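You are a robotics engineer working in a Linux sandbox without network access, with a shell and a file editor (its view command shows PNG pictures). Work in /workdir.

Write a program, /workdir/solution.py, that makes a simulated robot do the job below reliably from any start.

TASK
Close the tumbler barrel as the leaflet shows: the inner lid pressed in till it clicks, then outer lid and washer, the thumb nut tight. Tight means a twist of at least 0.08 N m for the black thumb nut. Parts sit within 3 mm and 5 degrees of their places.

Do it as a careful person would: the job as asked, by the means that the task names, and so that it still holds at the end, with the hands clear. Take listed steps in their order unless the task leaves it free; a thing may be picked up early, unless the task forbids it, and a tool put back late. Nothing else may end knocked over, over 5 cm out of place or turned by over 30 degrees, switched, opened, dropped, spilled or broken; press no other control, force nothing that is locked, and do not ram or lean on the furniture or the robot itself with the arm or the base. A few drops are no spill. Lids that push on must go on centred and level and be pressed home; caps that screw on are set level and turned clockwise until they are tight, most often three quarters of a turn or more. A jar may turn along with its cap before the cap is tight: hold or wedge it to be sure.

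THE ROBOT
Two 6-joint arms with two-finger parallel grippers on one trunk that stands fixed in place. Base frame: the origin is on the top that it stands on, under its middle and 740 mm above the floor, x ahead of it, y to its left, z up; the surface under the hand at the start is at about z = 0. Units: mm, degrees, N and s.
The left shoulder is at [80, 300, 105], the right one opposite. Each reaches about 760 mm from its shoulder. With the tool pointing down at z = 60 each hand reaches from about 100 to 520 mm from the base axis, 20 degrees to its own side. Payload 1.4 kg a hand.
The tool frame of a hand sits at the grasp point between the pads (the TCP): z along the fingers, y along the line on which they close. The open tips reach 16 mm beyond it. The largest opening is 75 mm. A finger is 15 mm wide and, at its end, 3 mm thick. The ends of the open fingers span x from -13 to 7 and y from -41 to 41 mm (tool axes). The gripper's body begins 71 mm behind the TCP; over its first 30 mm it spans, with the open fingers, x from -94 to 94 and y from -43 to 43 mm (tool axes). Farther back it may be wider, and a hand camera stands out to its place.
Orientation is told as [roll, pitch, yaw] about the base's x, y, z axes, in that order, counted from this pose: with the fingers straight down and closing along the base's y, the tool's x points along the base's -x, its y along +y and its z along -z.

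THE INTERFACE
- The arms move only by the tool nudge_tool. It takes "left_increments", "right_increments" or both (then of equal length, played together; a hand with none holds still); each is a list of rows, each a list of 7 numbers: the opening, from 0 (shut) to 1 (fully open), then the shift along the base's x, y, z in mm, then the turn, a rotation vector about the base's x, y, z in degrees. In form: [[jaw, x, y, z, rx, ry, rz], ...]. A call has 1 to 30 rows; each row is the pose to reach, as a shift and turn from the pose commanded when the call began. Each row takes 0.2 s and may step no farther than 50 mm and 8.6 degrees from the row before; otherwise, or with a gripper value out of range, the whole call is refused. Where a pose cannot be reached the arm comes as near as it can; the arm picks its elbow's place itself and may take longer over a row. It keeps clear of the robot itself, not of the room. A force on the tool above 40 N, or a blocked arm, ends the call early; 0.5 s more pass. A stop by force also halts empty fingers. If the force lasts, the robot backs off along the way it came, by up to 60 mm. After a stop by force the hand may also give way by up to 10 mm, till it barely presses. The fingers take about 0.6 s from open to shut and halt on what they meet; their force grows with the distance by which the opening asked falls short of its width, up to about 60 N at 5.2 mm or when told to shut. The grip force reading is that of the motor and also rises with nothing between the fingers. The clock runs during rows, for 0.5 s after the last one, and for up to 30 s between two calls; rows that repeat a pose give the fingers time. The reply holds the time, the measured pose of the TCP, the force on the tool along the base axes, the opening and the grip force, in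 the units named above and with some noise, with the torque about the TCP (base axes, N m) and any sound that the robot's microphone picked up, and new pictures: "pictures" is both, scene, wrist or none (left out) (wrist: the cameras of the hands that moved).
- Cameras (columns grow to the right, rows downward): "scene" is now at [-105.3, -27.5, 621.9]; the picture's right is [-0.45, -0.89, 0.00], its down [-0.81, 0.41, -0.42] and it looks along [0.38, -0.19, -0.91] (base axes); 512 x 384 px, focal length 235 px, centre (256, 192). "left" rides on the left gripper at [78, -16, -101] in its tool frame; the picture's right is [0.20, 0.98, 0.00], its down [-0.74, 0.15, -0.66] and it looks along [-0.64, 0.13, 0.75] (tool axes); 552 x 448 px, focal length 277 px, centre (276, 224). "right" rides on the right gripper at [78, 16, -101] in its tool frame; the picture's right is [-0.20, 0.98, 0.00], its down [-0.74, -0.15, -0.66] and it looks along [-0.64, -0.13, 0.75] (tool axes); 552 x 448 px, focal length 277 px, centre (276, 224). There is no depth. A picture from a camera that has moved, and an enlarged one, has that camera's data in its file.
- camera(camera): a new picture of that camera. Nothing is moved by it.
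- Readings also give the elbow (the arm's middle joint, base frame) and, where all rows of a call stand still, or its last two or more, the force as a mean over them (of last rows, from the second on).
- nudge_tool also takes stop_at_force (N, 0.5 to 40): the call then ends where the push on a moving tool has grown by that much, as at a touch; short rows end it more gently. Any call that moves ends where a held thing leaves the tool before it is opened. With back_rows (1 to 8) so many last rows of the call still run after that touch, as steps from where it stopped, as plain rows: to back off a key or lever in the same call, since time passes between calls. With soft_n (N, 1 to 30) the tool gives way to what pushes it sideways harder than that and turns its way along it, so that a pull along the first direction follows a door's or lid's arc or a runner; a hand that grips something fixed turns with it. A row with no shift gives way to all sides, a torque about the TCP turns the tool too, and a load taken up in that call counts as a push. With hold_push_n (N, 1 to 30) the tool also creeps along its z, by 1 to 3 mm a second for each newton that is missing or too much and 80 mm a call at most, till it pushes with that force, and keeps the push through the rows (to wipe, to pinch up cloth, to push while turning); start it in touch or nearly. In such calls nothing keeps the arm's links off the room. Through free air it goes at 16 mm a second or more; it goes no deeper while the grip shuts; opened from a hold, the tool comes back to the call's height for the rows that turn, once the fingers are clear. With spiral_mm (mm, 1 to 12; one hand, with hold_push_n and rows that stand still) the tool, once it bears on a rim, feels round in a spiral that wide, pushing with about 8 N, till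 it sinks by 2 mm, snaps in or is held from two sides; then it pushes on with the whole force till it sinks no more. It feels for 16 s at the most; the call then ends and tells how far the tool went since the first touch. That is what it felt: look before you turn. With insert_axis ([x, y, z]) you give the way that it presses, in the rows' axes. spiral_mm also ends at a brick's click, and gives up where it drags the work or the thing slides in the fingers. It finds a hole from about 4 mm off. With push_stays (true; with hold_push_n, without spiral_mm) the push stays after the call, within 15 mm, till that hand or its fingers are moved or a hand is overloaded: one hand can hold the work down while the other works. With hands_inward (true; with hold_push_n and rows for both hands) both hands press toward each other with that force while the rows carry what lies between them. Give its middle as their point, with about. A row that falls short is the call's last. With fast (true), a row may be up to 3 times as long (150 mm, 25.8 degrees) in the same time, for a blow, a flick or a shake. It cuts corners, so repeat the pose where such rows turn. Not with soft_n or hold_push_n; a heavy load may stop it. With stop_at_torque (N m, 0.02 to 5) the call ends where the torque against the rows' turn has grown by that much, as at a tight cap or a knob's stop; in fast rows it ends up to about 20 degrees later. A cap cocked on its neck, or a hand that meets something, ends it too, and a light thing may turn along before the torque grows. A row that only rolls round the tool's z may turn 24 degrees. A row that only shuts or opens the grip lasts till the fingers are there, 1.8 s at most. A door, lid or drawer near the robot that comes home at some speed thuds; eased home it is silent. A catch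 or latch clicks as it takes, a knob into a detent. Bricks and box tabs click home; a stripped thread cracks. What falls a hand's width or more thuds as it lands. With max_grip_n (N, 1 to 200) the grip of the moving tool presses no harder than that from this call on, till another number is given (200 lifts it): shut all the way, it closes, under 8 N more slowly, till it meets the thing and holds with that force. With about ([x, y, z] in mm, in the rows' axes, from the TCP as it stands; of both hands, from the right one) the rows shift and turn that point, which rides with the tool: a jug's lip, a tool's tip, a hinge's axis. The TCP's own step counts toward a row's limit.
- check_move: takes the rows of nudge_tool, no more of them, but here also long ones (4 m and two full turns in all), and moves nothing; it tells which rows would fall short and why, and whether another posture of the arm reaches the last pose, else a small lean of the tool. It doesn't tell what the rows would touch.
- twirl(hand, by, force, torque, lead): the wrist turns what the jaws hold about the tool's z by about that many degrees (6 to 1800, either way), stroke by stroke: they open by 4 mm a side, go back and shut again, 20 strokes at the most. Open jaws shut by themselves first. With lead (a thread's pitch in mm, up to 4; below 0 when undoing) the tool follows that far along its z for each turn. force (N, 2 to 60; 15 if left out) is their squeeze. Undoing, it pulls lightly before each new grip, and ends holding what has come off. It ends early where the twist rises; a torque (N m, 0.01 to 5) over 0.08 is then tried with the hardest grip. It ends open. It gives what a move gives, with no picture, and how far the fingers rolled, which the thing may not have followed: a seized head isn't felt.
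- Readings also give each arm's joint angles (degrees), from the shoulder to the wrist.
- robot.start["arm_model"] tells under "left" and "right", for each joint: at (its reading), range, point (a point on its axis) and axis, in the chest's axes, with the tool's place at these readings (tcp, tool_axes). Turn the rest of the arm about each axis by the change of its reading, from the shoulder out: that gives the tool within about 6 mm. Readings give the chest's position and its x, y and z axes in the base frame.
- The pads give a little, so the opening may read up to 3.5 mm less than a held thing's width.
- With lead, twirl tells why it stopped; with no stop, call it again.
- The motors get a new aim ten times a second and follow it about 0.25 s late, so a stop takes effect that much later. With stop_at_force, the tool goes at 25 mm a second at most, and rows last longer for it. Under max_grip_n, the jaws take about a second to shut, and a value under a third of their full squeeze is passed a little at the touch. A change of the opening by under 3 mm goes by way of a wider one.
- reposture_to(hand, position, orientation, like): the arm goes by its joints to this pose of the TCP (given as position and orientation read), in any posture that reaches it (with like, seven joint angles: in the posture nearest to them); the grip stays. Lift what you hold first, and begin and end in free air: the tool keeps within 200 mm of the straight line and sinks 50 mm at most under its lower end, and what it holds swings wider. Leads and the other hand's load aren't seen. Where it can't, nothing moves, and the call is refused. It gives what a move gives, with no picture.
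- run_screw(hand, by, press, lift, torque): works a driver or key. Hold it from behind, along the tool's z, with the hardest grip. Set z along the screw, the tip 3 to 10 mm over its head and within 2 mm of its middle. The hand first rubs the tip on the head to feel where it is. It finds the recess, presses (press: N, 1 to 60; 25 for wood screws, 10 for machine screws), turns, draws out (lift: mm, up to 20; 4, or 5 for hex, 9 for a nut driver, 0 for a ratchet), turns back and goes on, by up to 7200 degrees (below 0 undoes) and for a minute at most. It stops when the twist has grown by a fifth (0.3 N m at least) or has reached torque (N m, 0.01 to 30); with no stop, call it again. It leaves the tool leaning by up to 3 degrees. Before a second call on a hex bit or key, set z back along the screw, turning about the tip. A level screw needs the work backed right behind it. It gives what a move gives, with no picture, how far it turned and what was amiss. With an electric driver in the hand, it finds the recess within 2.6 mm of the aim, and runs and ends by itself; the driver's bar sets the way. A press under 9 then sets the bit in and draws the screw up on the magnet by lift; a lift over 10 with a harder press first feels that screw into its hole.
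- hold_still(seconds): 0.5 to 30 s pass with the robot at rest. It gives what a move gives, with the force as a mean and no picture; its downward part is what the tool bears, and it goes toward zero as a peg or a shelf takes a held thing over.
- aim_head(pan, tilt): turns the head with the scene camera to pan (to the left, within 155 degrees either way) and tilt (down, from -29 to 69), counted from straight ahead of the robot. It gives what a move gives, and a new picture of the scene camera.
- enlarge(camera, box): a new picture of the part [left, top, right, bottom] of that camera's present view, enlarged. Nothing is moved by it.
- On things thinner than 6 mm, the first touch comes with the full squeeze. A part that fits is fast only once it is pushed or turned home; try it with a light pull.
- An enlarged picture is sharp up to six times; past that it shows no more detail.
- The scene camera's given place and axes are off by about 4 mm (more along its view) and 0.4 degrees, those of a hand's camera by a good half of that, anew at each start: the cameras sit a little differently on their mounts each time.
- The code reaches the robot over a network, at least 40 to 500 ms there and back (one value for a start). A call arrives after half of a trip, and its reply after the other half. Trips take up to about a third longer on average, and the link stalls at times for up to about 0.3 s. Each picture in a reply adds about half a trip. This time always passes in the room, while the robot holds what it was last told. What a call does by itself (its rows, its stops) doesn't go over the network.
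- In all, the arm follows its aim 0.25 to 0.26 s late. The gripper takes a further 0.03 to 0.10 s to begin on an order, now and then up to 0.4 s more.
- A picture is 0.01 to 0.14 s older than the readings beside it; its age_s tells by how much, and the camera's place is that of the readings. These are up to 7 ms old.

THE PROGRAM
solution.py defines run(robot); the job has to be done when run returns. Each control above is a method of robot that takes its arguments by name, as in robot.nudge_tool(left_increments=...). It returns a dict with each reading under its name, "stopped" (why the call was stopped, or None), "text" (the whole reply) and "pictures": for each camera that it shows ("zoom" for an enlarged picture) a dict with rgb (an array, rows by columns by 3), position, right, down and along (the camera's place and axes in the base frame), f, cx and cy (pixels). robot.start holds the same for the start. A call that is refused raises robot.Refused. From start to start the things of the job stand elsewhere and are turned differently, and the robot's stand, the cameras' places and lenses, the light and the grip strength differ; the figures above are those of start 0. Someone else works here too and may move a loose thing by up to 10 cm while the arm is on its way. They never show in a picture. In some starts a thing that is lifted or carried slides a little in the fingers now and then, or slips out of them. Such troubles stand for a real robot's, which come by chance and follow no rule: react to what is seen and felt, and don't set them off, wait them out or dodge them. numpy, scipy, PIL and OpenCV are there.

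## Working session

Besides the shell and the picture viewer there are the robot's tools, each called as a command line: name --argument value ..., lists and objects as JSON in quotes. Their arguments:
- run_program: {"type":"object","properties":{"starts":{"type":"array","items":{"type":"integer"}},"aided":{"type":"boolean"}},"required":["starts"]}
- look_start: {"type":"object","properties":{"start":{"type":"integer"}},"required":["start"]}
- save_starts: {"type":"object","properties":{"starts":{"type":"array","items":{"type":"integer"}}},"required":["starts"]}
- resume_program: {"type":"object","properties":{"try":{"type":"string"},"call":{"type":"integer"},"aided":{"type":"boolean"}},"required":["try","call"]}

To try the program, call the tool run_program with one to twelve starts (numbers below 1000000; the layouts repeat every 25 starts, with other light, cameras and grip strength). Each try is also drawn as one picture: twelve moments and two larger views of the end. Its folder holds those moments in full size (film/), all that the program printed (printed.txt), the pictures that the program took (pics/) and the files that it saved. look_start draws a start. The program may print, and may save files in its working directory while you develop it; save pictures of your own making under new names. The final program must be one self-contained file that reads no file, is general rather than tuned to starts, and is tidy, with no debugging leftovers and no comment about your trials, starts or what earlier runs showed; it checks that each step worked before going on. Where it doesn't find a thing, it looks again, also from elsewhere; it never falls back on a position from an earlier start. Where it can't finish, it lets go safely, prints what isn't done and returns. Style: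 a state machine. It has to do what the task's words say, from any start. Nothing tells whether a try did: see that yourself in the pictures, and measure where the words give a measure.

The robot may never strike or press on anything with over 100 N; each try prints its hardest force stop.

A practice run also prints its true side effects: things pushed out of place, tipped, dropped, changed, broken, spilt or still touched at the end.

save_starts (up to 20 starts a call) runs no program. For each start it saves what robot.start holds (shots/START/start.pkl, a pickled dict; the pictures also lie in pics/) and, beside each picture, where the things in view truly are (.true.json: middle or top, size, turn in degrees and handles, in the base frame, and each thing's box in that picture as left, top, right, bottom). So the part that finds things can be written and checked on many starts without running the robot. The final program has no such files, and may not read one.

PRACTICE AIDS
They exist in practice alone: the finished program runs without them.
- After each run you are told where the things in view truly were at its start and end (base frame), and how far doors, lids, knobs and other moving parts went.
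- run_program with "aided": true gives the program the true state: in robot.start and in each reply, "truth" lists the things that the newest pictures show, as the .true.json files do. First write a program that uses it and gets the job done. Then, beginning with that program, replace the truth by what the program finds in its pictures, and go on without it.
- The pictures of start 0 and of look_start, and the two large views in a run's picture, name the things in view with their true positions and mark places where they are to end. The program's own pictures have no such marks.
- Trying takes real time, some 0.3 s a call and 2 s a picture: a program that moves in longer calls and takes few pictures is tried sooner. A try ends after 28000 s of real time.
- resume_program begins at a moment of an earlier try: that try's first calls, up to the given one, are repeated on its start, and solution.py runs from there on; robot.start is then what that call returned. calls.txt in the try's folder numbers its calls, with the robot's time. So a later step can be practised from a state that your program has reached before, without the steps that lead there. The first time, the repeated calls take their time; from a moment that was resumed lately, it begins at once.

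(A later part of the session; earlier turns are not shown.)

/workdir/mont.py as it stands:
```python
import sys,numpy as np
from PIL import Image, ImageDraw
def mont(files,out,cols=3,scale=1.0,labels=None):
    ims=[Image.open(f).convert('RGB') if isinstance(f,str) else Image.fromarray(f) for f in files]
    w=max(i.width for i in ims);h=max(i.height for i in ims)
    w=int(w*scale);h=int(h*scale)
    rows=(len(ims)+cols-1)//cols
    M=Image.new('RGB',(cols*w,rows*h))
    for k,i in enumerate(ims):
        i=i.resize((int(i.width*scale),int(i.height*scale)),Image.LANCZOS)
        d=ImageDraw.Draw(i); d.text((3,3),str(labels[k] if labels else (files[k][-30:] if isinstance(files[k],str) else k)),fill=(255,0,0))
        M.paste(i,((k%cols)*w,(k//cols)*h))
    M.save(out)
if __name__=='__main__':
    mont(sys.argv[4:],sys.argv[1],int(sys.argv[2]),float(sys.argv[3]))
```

View /workdir/v/a.png

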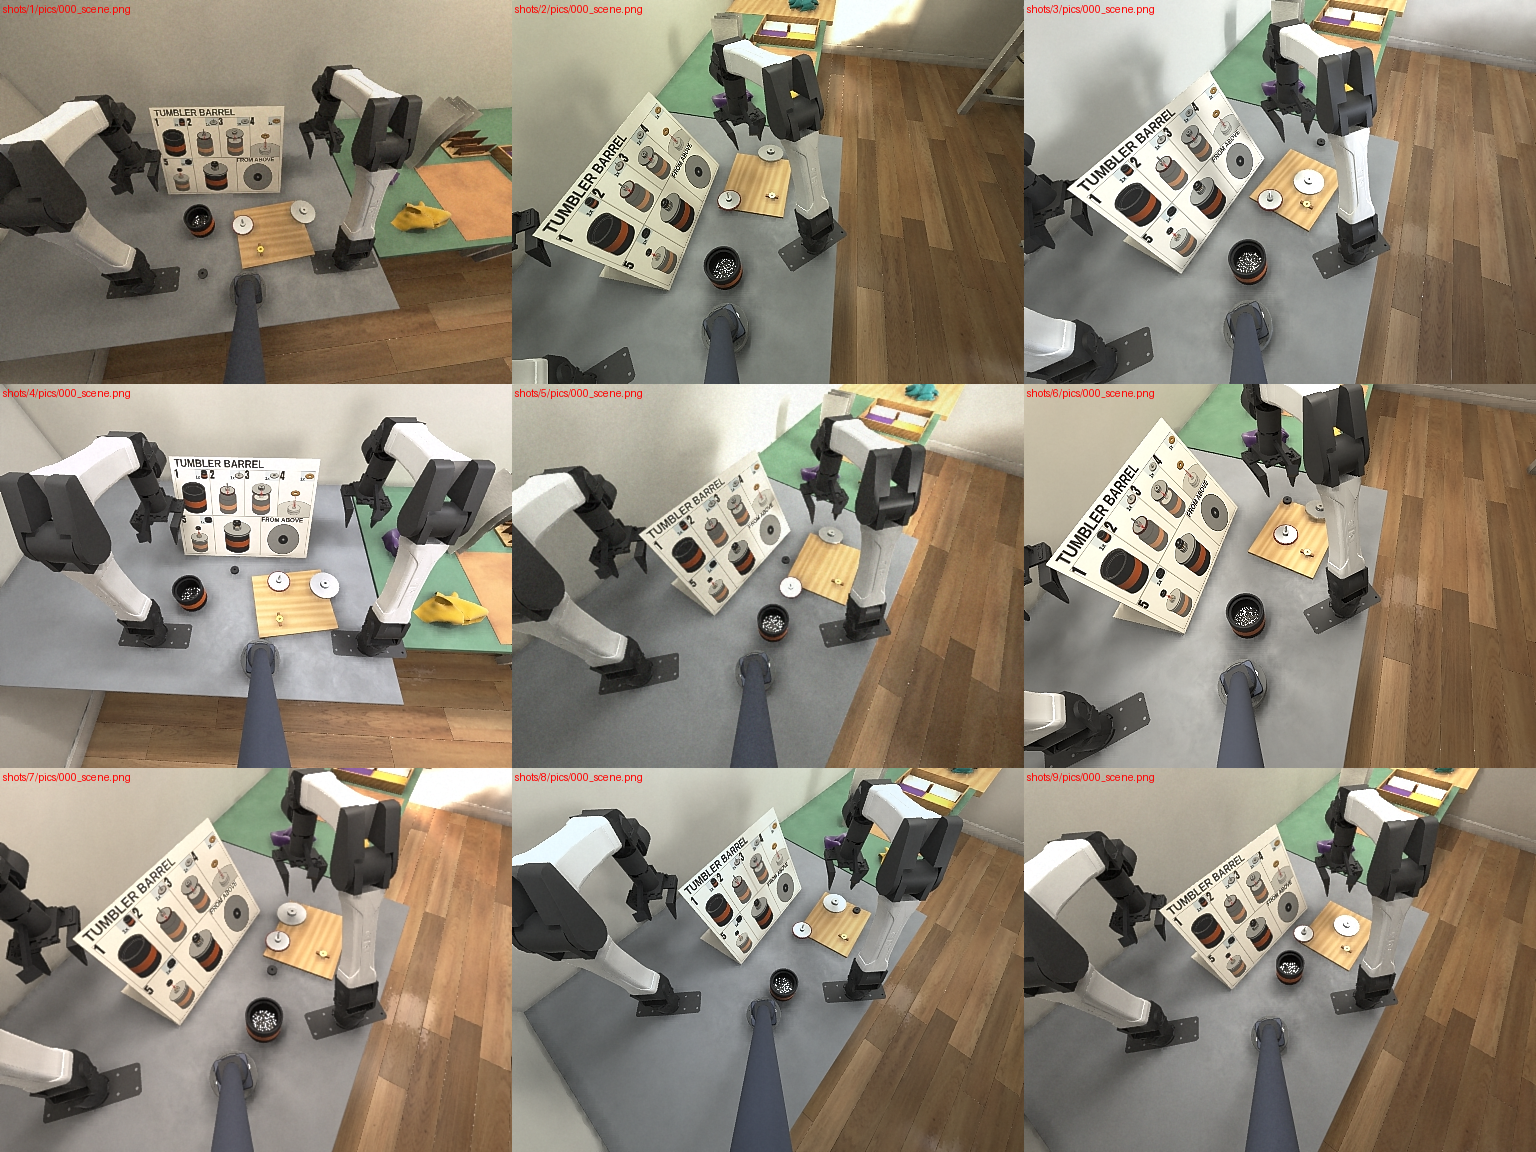

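View /workdir/v/b.png

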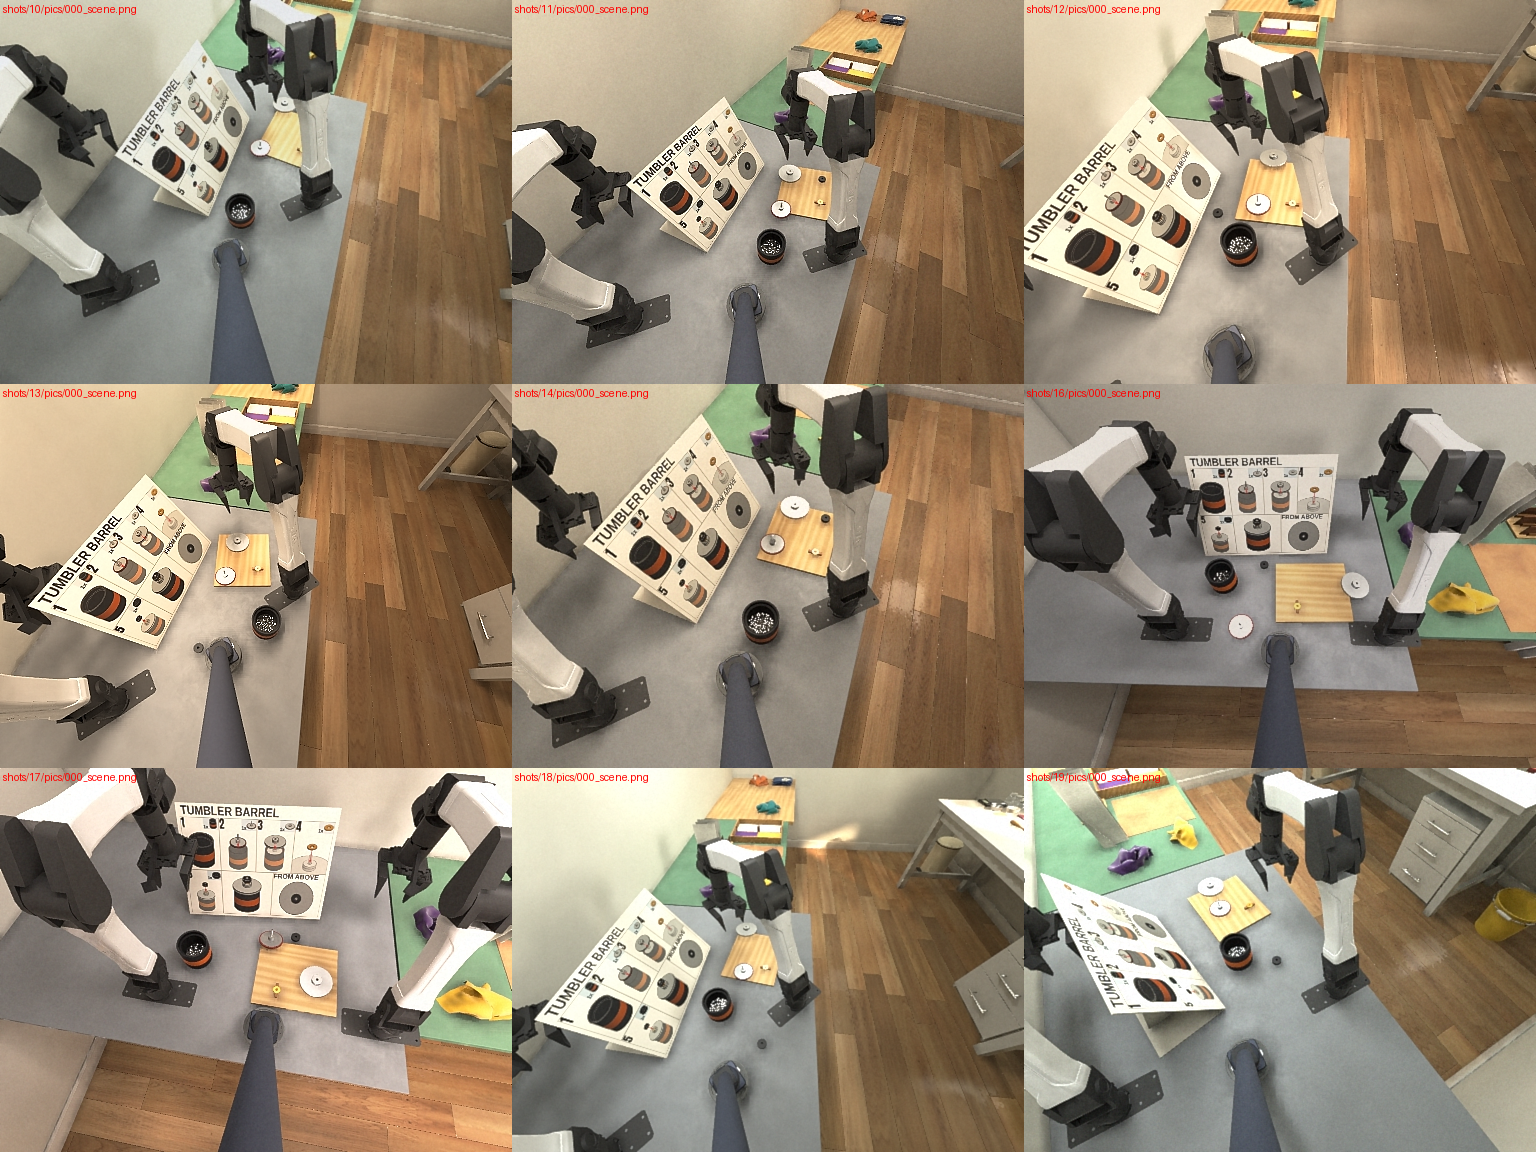

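```bash
cd /workdir; cat > show2.py <<'E'
import pickle,json,sys,numpy as np
for i in range(40):
    t={}
    for c in ['scene','left','right']:
        for o in json.load(open(f'shots/{i}/pics/000_{c}.true.json'))['things']: t[o['name']]=o
    s=pickle.load(open(f'shots/{i}/start.pkl','rb'))
    f=lambda n:(' '.join('%4d'%v for v in t[n]['centre'])+' t%2d'%t[n]['tilt']) if n in t else '-'*18
    print('%2d'%i,'B',f('tumbler barrel')[:9],'I',f('inner lid'),'O',f('outer lid'),'W',f('brass washer')[:14],'N',f('black thumb nut'),'Bd',f('lid board')[:9],t['lid board']['yaw'],'L',f('tumbler barrel leaflet')[:9],t['tumbler barrel leaflet']['yaw'],'f',s['pictures']['scene']['f'],s['pictures']['right']['f'])
E
python3 show2.py
cat > solution.py <<'E'
import numpy as np
def proj(p,X):
    d=np.array(X)-p['position']; z=d@p['along']
    return p['cx']+p['f']*(d@p['right'])/z, p['cy']+p['f']*(d@p['down'])/z, z
def run(robot):
    s=robot.start
    p=s['pictures']['scene']
    print(s['truth'])
    T=s['truth']
    if isinstance(T,dict): T=T.get('things',T)
    for o in T:
        if 'cloth' in o['name']: continue
        u,v,z=proj(p,o['centre'])
        h=max(max(o['size'])*0.6*p['f']/z,22)
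        r=robot.enlarge(camera='scene',box=[int(max(0,u-h*1.33)),int(max(0,v-h)),int(u+h*1.33),int(v+h)])
        print(o['name'],r['text'],{k:(v if k!='rgb' else v.shape) for k,v in r['pictures']['zoom'].items()})
E
```

```text
 0 B  117  -50 I  265 -209   31 t 0 O  349 -360   19 t 0 W -------------- N   30 -148    7 t 0 Bd  309 -268 -39.0 L  418    5 -55.0 f 234.8 276.8
 1 B  220  138 I  205    1   31 t 0 O  232 -212   17 t10 W  114  -48   18 N   63  130    7 t 0 Bd  173  -93 -85.0 L  440   52 -95.0 f 201.0 276.8
 2 B  117  -57 I  306 -167   31 t 0 O  406 -384   16 t 8 W -------------- N  288 -466    7 t 0 Bd  321 -279 -43.0 L  372    7 -43.0 f 242.4 276.8
 3 B  126  -47 I  284 -166   31 t 0 O  297 -297   19 t 0 W  227 -254   18 N  432 -414    7 t 0 Bd  300 -266 -57.0 L  386   11 -51.0 f 260.3 276.8
 4 B  175  212 I  242  -51   31 t 0 O  234 -195   19 t 0 W  117  -52   18 N  281   93    7 t 0 Bd  179  -93 -81.0 L  436   63 -89.0 f 221.1 276.8
 5 B  111  -68 I  224 -148   28 t10 O  411 -350   16 t 8 W -------------- N  335 -160    7 t 0 Bd  286 -289 -37.0 L  394    9 -47.0 f 221.5 276.8
 6 B  132  -68 I  320 -273   31 t 0 O  358 -413   18 t11 W  235 -296   18 N  434 -340   16 t 0 Bd  309 -303 -53.0 L  395   17 -41.0 f 263.2 276.8
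 7 B   94  -95 I  318 -208   31 t 0 O  403 -283   19 t 0 W  238 -314   18 N  232 -163    7 t 0 Bd  311 -304 -40.0 L  368   21 -45.0 f 262.4 276.8
 8 B   82  -66 I  298 -161   31 t 0 O  413 -309   19 t 0 W -------------- N  368 -385   16 t 0 Bd  329 -296 -38.0 L  403   14 -38.0 f 193.0 276.8
 9 B  183  -90 I  320 -169   31 t 0 O  326 -329   19 t 0 W -------------- N  304 -431   16 t 0 Bd  306 -295 -46.0 L  370    7 -48.0 f 210.1 276.8
10 B  107  -76 I  308 -236   31 t 0 O  463 -418   15 t 7 W -------------- N ------------------ Bd  309 -369 -49.0 L  368  -50 -42.0 f 210.8 276.8
11 B  124 -107 I  257 -188   31 t 0 O  405 -278   19 t 0 W -------------- N  335 -387   16 t 0 Bd  311 -310 -30.0 L  400   14 -42.0 f 205.8 276.8
12 B  184 -131 I  276 -242   31 t 0 O  403 -383   17 t 9 W  220 -322   18 N  319 -134    7 t 0 Bd  294 -315 -42.0 L  374    8 -47.0 f 258.6 276.8
13 B    9 -151 I  231 -132   31 t 0 O  337 -244   19 t 0 W -------------- N   63   54    7 t 0 Bd  264 -224 -33.0 L  338   63 -50.0 f 197.1 276.8
14 B   89  -88 I  304 -214   31 t 0 O  404 -337   19 t 0 W  226 -313   18 N  321 -400   16 t 0 Bd  300 -305 -41.0 L  379  -25 -46.0 f 261.3 276.8
15 B   90 -127 I  253 -178   31 t 0 O  346 -302   19 t 0 W -------------- N  389 -455    7 t 0 Bd  303 -270 -53.0 L  372  -14 -46.0 f 211.1 276.8
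16 B  214  184 I   71  116   22 t 0 O  209 -234   15 t 8 W  132  -49   18 N  278   59    7 t 0 Bd  188  -97 -88.0 L  419   59 -87.0 f 213.8 276.8
17 B  179  223 I  271   17   30 t15 O  153 -125   19 t 0 W  109  -20   18 N  289  -56    7 t 0 Bd  164  -70 -90.0 L  443   93 -83.0 f 233.8 276.8
18 B  196  -90 I  265 -232   31 t 0 O  436 -370   15 t 7 W -------------- N   24 -127    7 t 0 Bd  299 -311 -52.0 L  382   19 -47.0 f 200.7 276.8
19 B  280  -95 I  487 -119   31 t 0 O  599 -127   19 t 0 W  448 -210   18 N  217 -192    7 t 0 Bd  490 -149 8.0 L  339  135 12.0 f 240.2 276.8
20 B  194  238 I  216   29   31 t 0 O  185 -139   19 t 0 W  122  -33   18 N   71   89    7 t 0 Bd  181  -79 -85.0 L  444   85 -91.0 f 247.5 276.8
21 B  245 -227 I  358 -128   31 t 0 O  568 -103   19 t 0 W  414 -198   18 N  480 -289    7 t 0 Bd  469 -147 -5.0 L  319   96 2.0 f 250.2 276.8
22 B  179 -205 I  316 -158   22 t 0 O  601 -117   19 t 0 W  428 -204   18 N  555 -272   11 t39 Bd  484 -155 -7.0 L  313  115 -2.0 f 230.1 276.8
23 B  198  161 I  204   14   31 t 0 O  201 -186   19 t 0 W -------------- N  124   37    9 t23 Bd  165  -87 -89.0 L  402   94 -94.0 f 200.6 276.8
24 B  117  -67 I  244 -226   31 t 0 O  413 -388   19 t 0 W -------------- N ------------------ Bd  323 -310 -62.0 L  396    3 -43.0 f 205.5 276.8
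25 B  117  -50 I  265 -209   31 t 0 O  349 -360   19 t 0 W  236 -280   18 N   30 -148    7 t 0 Bd  309 -268 -39.0 L  418    5 -55.0 f 256.9 276.8
26 B  220  138 I  205    1   31 t 0 O  232 -212   17 t10 W  114  -48   18 N   63  130    7 t 0 Bd  173  -93 -85.0 L  440   52 -95.0 f 255.4 276.8
27 B  117  -57 I  306 -167   31 t 0 O  406 -384   16 t 8 W  247 -285   18 N  288 -466    7 t 0 Bd  321 -279 -43.0 L  372    7 -43.0 f 259.7 276.8
28 B  126  -47 I  284 -166   31 t 0 O  297 -297   19 t 0 W -------------- N  432 -414    7 t 0 Bd  300 -266 -57.0 L  386   11 -51.0 f 241.9 276.8
29 B  175  212 I  242  -51   31 t 0 O  234 -195   19 t 0 W -------------- N  281   93    7 t 0 Bd  179  -93 -81.0 L  436   63 -89.0 f 208.9 276.8
30 B  111  -68 I  224 -148   28 t10 O  411 -350   16 t 8 W  213 -302   18 N  335 -160    7 t 0 Bd  286 -289 -37.0 L  394    9 -47.0 f 242.9 276.8
31 B  132  -68 I  320 -273   31 t 0 O  358 -413   18 t11 W -------------- N  434 -340   16 t 0 Bd  309 -303 -53.0 L  395   17 -41.0 f 232.1 276.8
32 B   94  -95 I  318 -208   31 t 0 O  403 -283   19 t 0 W -------------- N  232 -163    7 t 0 Bd  311 -304 -40.0 L  368   21 -45.0 f 239.5 276.8
33 B   82  -66 I  298 -161   31 t 0 O  413 -309   19 t 0 W -------------- N  368 -385   16 t 0 Bd  329 -296 -38.0 L  403   14 -38.0 f 222.9 276.8
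34 B  183  -90 I  320 -169   31 t 0 O  326 -329   19 t 0 W -------------- N  304 -431   16 t 0 Bd  306 -295 -46.0 L  370    7 -48.0 f 217.0 276.8
35 B  107  -76 I  308 -236   31 t 0 O  463 -418   15 t 7 W -------------- N ------------------ Bd  309 -369 -49.0 L  368  -50 -42.0 f 205.9 276.8
36 B  124 -107 I  257 -188   31 t 0 O  405 -278   19 t 0 W -------------- N  335 -387   16 t 0 Bd  311 -310 -30.0 L  400   14 -42.0 f 206.4 276.8
37 B  184 -131 I  276 -242   31 t 0 O  403 -383   17 t 9 W -------------- N  319 -134    7 t 0 Bd  294 -315 -42.0 L  374    8 -47.0 f 258.0 276.8
38 B    9 -151 I  231 -132   31 t 0 O  337 -244   19 t 0 W -------------- N   63   54    7 t 0 Bd  264 -224 -33.0 L  338   63 -50.0 f 198.9 276.8
39 B   89  -88 I  304 -214   31 t 0 O  404 -337   19 t 0 W -------------- N  321 -400   16 t 0 Bd  300 -305 -41.0 L  379  -25 -46.0 f 245.1 276.8
```

run_program --starts '[4]' --aided true

```text
start 4: the program ran to its end; ended at 1 s after 7 calls; force stops 0; side effects: none; picture: runs/003_start4/film.png
truly, at the start (base frame, mm): tumbler barrel middle [175.0, 212.0, 40.0], turned 153.0 degrees; outer lid middle [234.0, -195.0, 19.0], turned -74.0 degrees; brass washer middle [117.0, -52.0, 18.0], turned 99.0 degrees; inner lid middle [242.0, -51.0, 31.0], turned -43.0 degrees; black thumb nut middle [281.0, 93.0, 7.0], turned -145.0 degrees; purple display cloth middle [386.0, -501.0, 16.0], its own corners [[361.0, -488.0, 1.0], [365.0, -599.0, 1.0], [334.0, -558.0, 3.0], [462.0, -469.0, 1.0]], 31% lying open; tumbler barrel leaflet middle [436.0, 63.0, 133.0], turned -89.0 degrees; lid board middle [179.0, -93.0, 9.0], turned -81.0 degrees; yellow dusting cloth middle [163.0, -562.0, 21.0], its own corners [[224.0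, -541.0, 1.0], [181.0, -633.0, 1.0], [125.0, -586.0, 1.0], [163.0, -456.0, 1.0]], 22% lying open
truly, at the end (base frame, mm): tumbler barrel middle [175.0, 212.0, 40.0], turned 153.0 degrees; outer lid middle [234.0, -195.0, 19.0], turned -74.0 degrees; brass washer middle [117.0, -52.0, 18.0], turned 99.0 degrees; inner lid middle [242.0, -51.0, 31.0], turned -43.0 degrees; black thumb nut middle [281.0, 93.0, 7.0], turned -145.0 degrees; purple display cloth middle [386.0, -501.0, 16.0], its own corners [[361.0, -488.0, 1.0], [365.0, -599.0, 1.0], [334.0, -558.0, 3.0], [462.0, -469.0, 1.0]], 31% lying open; tumbler barrel leaflet middle [436.0, 63.0, 133.0], turned -89.0 degrees; lid board middle [179.0, -93.0, 9.0], turned -81.0 degrees; yellow dusting cloth middle [163.0, -562.0, 21.0], its own corners [[224.0, -541.0, 1.0], [181.0, -633.0, 1.0], [125.0, -586.0, 1.0], [163.0, -456.0, 1.0]], 22% lying open
'name': 'yellow dusting cloth', 'centre': [163.0, -562.0, 21.0], 'corners': [[130.0, -477.0, 4.0], [140.0, -644.0, 5.0], [223.0, -586.0, 22.0], [163.0, -456.0, 1.0]], 'top_z': 55.0, 'own_corners': [[224.0, -541.0, 1.0], [181.0, -633.0, 1.0], [125.0, -586.0, 1.0], [163.0, -456.0, 1.0]], 'lies_open': 0.22}]
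tumbler barrel 8.73 times; it has an f, cx and cy of its own {'position': array([-93.3,   2.7, 627. ]), 'right': array([ 0.0412, -0.9992,  0.    ]), 'down': array([-0.8691, -0.0358, -0.4934]), 'along': array([ 0.493 ,  0.0203, -0.8698]), 'f': 1929.6, 'cx': 849.5, 'cy': 52.4, 'age_s': 0.036, 'rgb': (384, 512, 3)}
outer lid 8.68 times; it has an f, cx and cy of its own {'position': array([-93.3,   2.7, 627. ]), 'right': array([ 0.0412, -0.9992,  0.    ]), 'down': array([-0.8691, -0.0358, -0.4934]), 'along': array([ 0.493 ,  0.0203, -0.8698]), 'f': 1918.7, 'cx': -329.8, 'cy': 131.3, 'age_s': 0.019, 'rgb': (384, 512, 3)}
brass washer 8.68 times; it has an f, cx and cy of its own {'position': array([-93.3,   2.7, 627. ]), 'right': array([ 0.0412, -0.9992,  0.    ]), 'down': array([-0.8691, -0.0358, -0.4934]), 'along': array([ 0.493 ,  0.0203, -0.8698]), 'f': 1918.7, 'cx': 69.4, 'cy': -163.8, 'age_s': 0.025, 'rgb': (384, 512, 3)}
inner lid 8.68 times; it has an f, cx and cy of its own {'position': array([-93.3,   2.7, 627. ]), 'right': array([ 0.0412, -0.9992,  0.    ]), 'down': array([-0.8691, -0.0358, -0.4934]), 'along': array([ 0.493 ,  0.0203, -0.8698]), 'f': 1918.7, 'cx': 69.4, 'cy': 183.3, 'age_s': 0.041, 'rgb': (384, 512, 3)}
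black thumb nut 8.68 times; it has an f, cx and cy of its own {'position': array([-93.3,   2.7, 627. ]), 'right': array([ 0.0412, -0.9992,  0.    ]), 'down': array([-0.8691, -0.0358, -0.4934]), 'along': array([ 0.493 ,  0.0203, -0.8698]), 'f': 1918.7, 'cx': 459.9, 'cy': 252.7, 'age_s': 0.025, 'rgb': (384, 512, 3)}
tumbler barrel leaflet 2.38 times; it has an f, cx and cy of its own {'position': array([-93.3,   2.7, 627. ]), 'right': array([ 0.0412, -0.9992,  0.    ]), 'down': array([-0.8691, -0.0358, -0.4934]), 'along': array([ 0.493 ,  0.0203, -0.8698]), 'f': 527.3, 'cx': 287.0, 'cy': 360.1, 'age_s': 0.021, 'rgb': (384, 512, 3)}
lid board 4.22 times; it has an f, cx and cy of its own {'position': array([-93.3,   2.7, 627. ]), 'right': array([ 0.0412, -0.9992,  0.    ]), 'down': array([-0.8691, -0.0358, -0.4934]), 'along': array([ 0.493 ,  0.0203, -0.8698]), 'f': 933.0, 'cx': 110.4, 'cy': 92.8, 'age_s': 0.027, 'rgb': (384, 512, 3)}
```

```bash
cd /workdir; ls -R runs/003_start4; cat runs/003_start4/calls.txt; python3 mont.py v/a.png 3 1 runs/003_start4/pics/*zoom*.png
```

```text
runs/003_start4:
calls.txt
film
film.png
pics
printed.txt
solution.py

runs/003_start4/film:
00_0s.png
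01_0s.png
02_0s.png
03_0s.png
04_0s.png
05_0s.png
06_1s.png
07_1s.png
08_1s.png
09_1s.png
10_1s.png
11_1s.png

runs/003_start4/pics:
000_left.json
000_left.png
000_right.json
000_right.png
000_scene.json
000_scene.png
001_zoom.json
001_zoom.png
002_zoom.json
002_zoom.png
003_zoom.json
003_zoom.png
004_zoom.json
004_zoom.png
005_zoom.json
005_zoom.png
006_zoom.json
006_zoom.png
007_zoom.json
007_zoom.png
1 0.1 s enlarge
2 0.2 s enlarge
3 0.4 s enlarge
4 0.5 s enlarge
5 0.7 s enlarge
6 0.8 s enlarge
7 0.9 s enlarge
```

View /workdir/v/a.png

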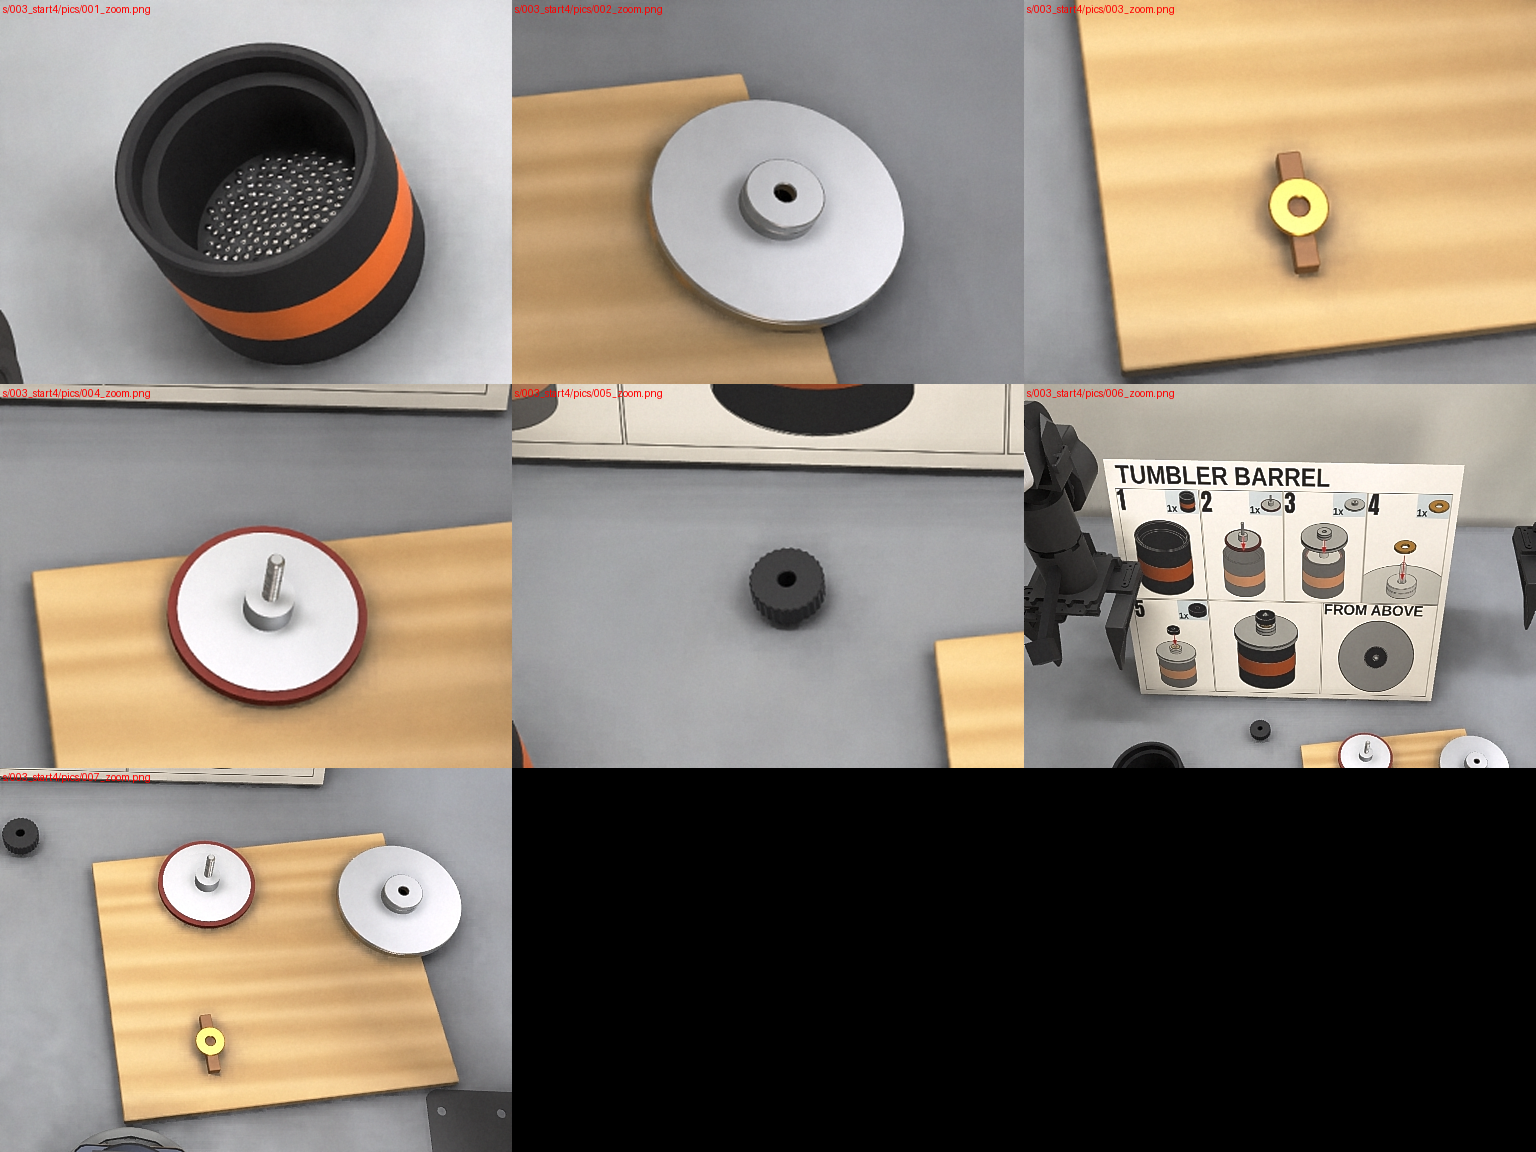

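View /workdir/runs/003_start4/film.png

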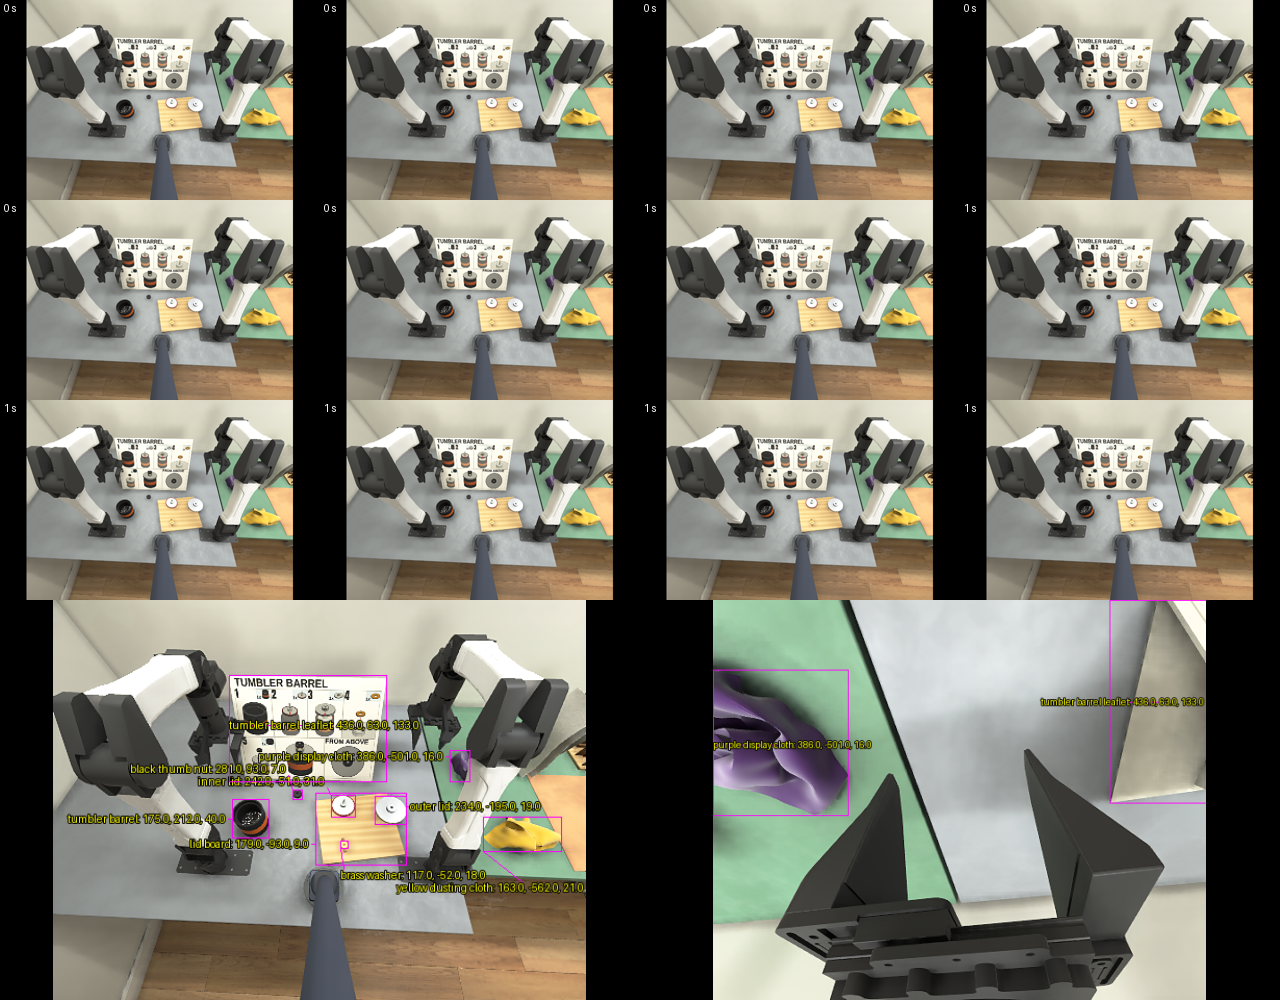

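```bash
cd /workdir; mkdir -p src; cat > src/exp_base.py <<'E'
import numpy as np, pickle, cv2
from scipy.spatial.transform import Rotation as Rot
DOWN=np.diag([-1.,1.,-1.])
def rmat(o): return Rot.from_euler('xyz',o,degrees=True).as_matrix()@DOWN
def proj(p,X):
    d=np.array(X)-p['position']; z=d@p['along']
    return p['cx']+p['f']*(d@p['right'])/z, p['cy']+p['f']*(d@p['down'])/z, z
LOG=[]
def log(tag,r):
    LOG.append((tag,r)); return r
def dump():
    pickle.dump(LOG,open('log.pkl','wb'))
class A:
    def __init__(s,robot,h):
        s.r=robot;s.h=h;s.last=robot.start;s.jaw=1.0
    @property
    def p(s): return np.array(s.last[s.h+'_position'])
    @property
    def R(s): return rmat(s.last[s.h+'_orientation'])
    def rows(s,rows,**k):
        s.last=s.r.nudge_tool(**{s.h+'_increments':[[float(x) for x in r] for r in rows]},**k); return s.last
    def rel(s,d,rv=(0,0,0),step=25,hold=0,**k):
        d=np.array(d,float);rv=np.array(rv,float)
        n=int(max(1,np.ceil(np.linalg.norm(d)/step),np.ceil(np.linalg.norm(rv)/7)))
        return s.rows([[s.jaw,*(d*min(i,n)/n),*(rv*min(i,n)/n)] for i in range(1,n+1+hold)],**k)
    def go(s,p,o,it=1,**k):
        for i in range(it):
            R=rmat(o) if np.ndim(o)==1 else o
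            s.rel(np.array(p)-s.p,Rot.from_matrix(R@s.R.T).as_rotvec(degrees=True),**k)
            print(' go',np.round(s.p-p,1),np.round(Rot.from_matrix(s.R@R.T).as_rotvec(degrees=True),1),s.last[s.h+'_ft_force'],s.last['stopped'])
        return s.last
def zoom(robot,cam,pic,X,rad):
    u,v,z=proj(pic,X); h=rad*pic['f']/z
    H,W=pic['rgb'].shape[:2]; w=h*W/H
    return robot.enlarge(camera=cam,box=[int(max(0,u-w)),int(max(0,v-h)),int(min(W,u+w)),int(min(H,v+h))])
E
cat src/exp_base.py > solution.py; cat >> solution.py <<'E'
def run(robot):
    a=A(robot,'right'); sc=robot.start['pictures']['scene']
    r=a.go([260,-260,150],[0,0,0],it=3); print(r['text']); print(r.keys())
    log('z',zoom(robot,'scene',sc,a.p+[20,0,40],90))
    a.go([200,-150,140],[0,0,45],it=3)
    log('z',zoom(robot,'scene',sc,a.p+[20,0,40],90))
    log('c',robot.camera(camera='right'))
    a.go([200,-150,140],[0,0,100],it=3)
    log('z',zoom(robot,'scene',sc,a.p+[0,20,40],90))
    a.go([200,-150,140],[0,0,135],it=3)
    log('z',zoom(robot,'scene',sc,a.p+[0,20,40],90))
    a.jaw=0; a.rel([0,0,0],hold=3)
    log('z',zoom(robot,'scene',sc,a.p+[0,20,40],90))
    log('c',robot.camera(camera='right'))
    print(a.last['text'])
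    print(robot.check_move(right_increments=[[0,0,0,100,0,0,0]])['text'])
    print(robot.check_move(right_increments=[[0,-150,150,0,0,0,0]]))
    for ax in range(3):
        for s in [1,1,1,1,1,1,1,1,-1,-1,-1,-1,-1,-1,-1,-1,-1,-1]:
            d=np.zeros(3); d[ax]=s*2
            a.rel(d); print(ax,s,a.p,a.last['right_orientation'],a.last['right_ft_force'],a.last['right_joint angles'],a.last['t'])
    dump()
E
```

```text
(no output)
```

run_program --starts '[3]'

```text
start 3: the program ran to its end; ended at 62 s after 76 calls; force stops 0; side effects: none; picture: runs/004_start3/film.png
truly, at the start (base frame, mm): tumbler barrel middle [126.0, -47.0, 40.0], turned -113.0 degrees; outer lid middle [297.0, -297.0, 19.0], turned -64.0 degrees; brass washer middle [227.0, -254.0, 18.0], turned 123.0 degrees; inner lid middle [284.0, -166.0, 31.0], turned 135.0 degrees; black thumb nut middle [432.0, -414.0, 7.0], turned -79.0 degrees; lid board middle [300.0, -266.0, 9.0], turned -57.0 degrees; tumbler barrel leaflet middle [386.0, 11.0, 133.0], turned -51.0 degrees; purple display cloth middle [769.0, -435.0, 16.0], its own corners [[742.0, -444.0, 1.0], [823.0, -519.0, 1.0], [773.0, -512.0, 3.0], [800.0, -359.0, 1.0]], 31% lying open; yellow dusting cloth middle [654.0, -635.0, 21.0], its own corners [[682.0, -577.0, 1.0], [717.0, -674.0, 1.0], [644.0, -680.0, 1.0], [579.0, -561.0, 1.0]], 22% lying open
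truly, at the end (base frame, mm): tumbler barrel middle [126.0, -47.0, 40.0], turned -113.0 degrees; outer lid middle [297.0, -297.0, 19.0], turned -64.0 degrees; brass washer middle [227.0, -254.0, 18.0], turned 123.0 degrees; inner lid middle [284.0, -166.0, 31.0], turned 135.0 degrees; lid board middle [300.0, -266.0, 9.0], turned -57.0 degrees; tumbler barrel leaflet middle [386.0, 11.0, 133.0], turned -51.0 degrees
 90.0, -74.6] 43.6
1 -1 [ 195.1 -146.9  140.7] [0.1, 0.0, 135.3] [0.0, 1.4, 1.1] [60.6, -13.1, 0.0, 112.6, 80.6, 90.0, -74.7] 44.5
1 -1 [ 195.1 -149.4  140.8] [0.1, 0.0, 135.3] [-0.3, 2.6, 1.5] [60.2, -13.6, 0.0, 112.9, 80.8, 90.0, -75.1] 45.3
1 -1 [ 194.5 -151.2  140.9] [0.1, 0.0, 135.3] [1.2, 1.7, 0.7] [60.0, -14.0, 0.0, 113.2, 80.8, 90.0, -75.3] 46.1
1 -1 [ 195.1 -152.1  140.9] [0.0, 0.0, 135.3] [1.1, 1.0, 1.3] [59.8, -14.2, 0.0, 113.4, 80.8, 90.0, -75.5] 46.9
2 1 [ 194.8 -154.2  140.9] [0.5, 0.1, 135.4] [-0.1, -0.3, -1.8] [59.7, -14.1, 0.0, 113.3, 81.3, 90.0, -75.7] 47.7
2 1 [ 194.6 -153.7  143.2] [0.4, 0.1, 135.4] [-1.0, -0.1, -2.2] [59.7, -14.1, 0.0, 112.8, 81.8, 90.0, -75.7] 48.5
2 1 [ 194.2 -154.1  145.1] [0.5, 0.1, 135.5] [0.4, -0.4, -1.4] [59.8, -14.2, 0.0, 112.4, 82.3, 90.0, -75.7] 49.3
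2 1 [ 194.4 -154.1  147.5] [0.4, 0.1, 135.5] [-0.4, 0.5, -0.2] [59.8, -14.1, 0.0, 111.8, 82.7, 90.0, -75.7] 50.1
2 1 [ 193.9 -154.5  148.5] [0.5, 0.1, 135.5] [0.9, -0.3, -0.5] [59.8, -14.2, 0.0, 111.6, 83.1, 90.0, -75.7] 51.0
2 1 [ 193.9 -154.4  150.6] [0.4, 0.1, 135.5] [0.2, 0.0, -1.7] [59.8, -14.1, 0.0, 111.1, 83.5, 90.0, -75.7] 51.8
2 1 [ 194.3 -154.   153.1] [0.3, 0.0, 135.5] [-0.6, -0.5, -0.9] [59.8, -14.1, 0.0, 110.5, 83.9, 90.0, -75.7] 52.6
2 1 [ 194.2 -154.6  155.4] [0.3, 0.1, 135.5] [0.3, -0.2, -0.9] [59.7, -14.1, 0.0, 110.0, 84.4, 90.0, -75.8] 53.4
2 -1 [ 194.2 -154.1  155.3] [0.3, 0.0, 135.5] [-1.4, -1.0, -0.4] [59.8, -14.1, 0.0, 110.0, 84.3, 90.0, -75.8] 54.2
2 -1 [ 194.3 -154.3  154.2] [0.3, 0.0, 135.5] [1.1, 1.3, 1.0] [59.8, -14.1, 0.0, 110.3, 84.1, 90.0, -75.7] 55.0
2 -1 [ 193.8 -154.5  151.6] [0.4, 0.1, 135.6] [1.4, 1.7, 1.5] [59.8, -14.2, 0.0, 110.9, 83.7, 90.0, -75.8] 55.9
2 -1 [ 194.3 -155.   149.5] [0.5, 0.1, 135.5] [0.1, 0.0, 1.0] [59.6, -14.2, 0.0, 111.4, 83.3, 90.0, -75.8] 56.7
2 -1 [ 194.3 -154.7  147.2] [0.4, 0.1, 135.5] [0.2, 0.9, 1.7] [59.7, -14.2, 0.0, 112.0, 82.7, 90.0, -75.8] 57.5
2 -1 [ 194.8 -155.   145.7] [0.4, 0.1, 135.4] [1.5, 5.3, 4.0] [59.6, -14.3, 0.0, 112.3, 82.3, 90.0, -75.8] 58.3
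2 -1 [ 194.  -154.5  143.8] [0.5, 0.1, 135.5] [0.6, 1.0, 1.6] [59.8, -14.3, 0.0, 112.8, 82.0, 90.0, -75.8] 59.1
2 -1 [ 194.1 -154.9  140.5] [0.6, 0.1, 135.5] [0.6, 0.8, 1.4] [59.7, -14.3, 0.0, 113.5, 81.3, 90.0, -75.8] 60.0
2 -1 [ 193.8 -155.1  138.6] [0.6, 0.1, 135.6] [1.7, 2.0, 1.0] [59.8, -14.4, 0.0, 114.0, 81.0, 90.0, -75.8] 60.8
2 -1 [ 193.3 -155.4  136.8] [0.7, 0.1, 135.7] [-0.2, -1.4, -1.5] [59.9, -14.5, 0.0, 114.5, 80.6, 90.0, -75.8] 61.6
```

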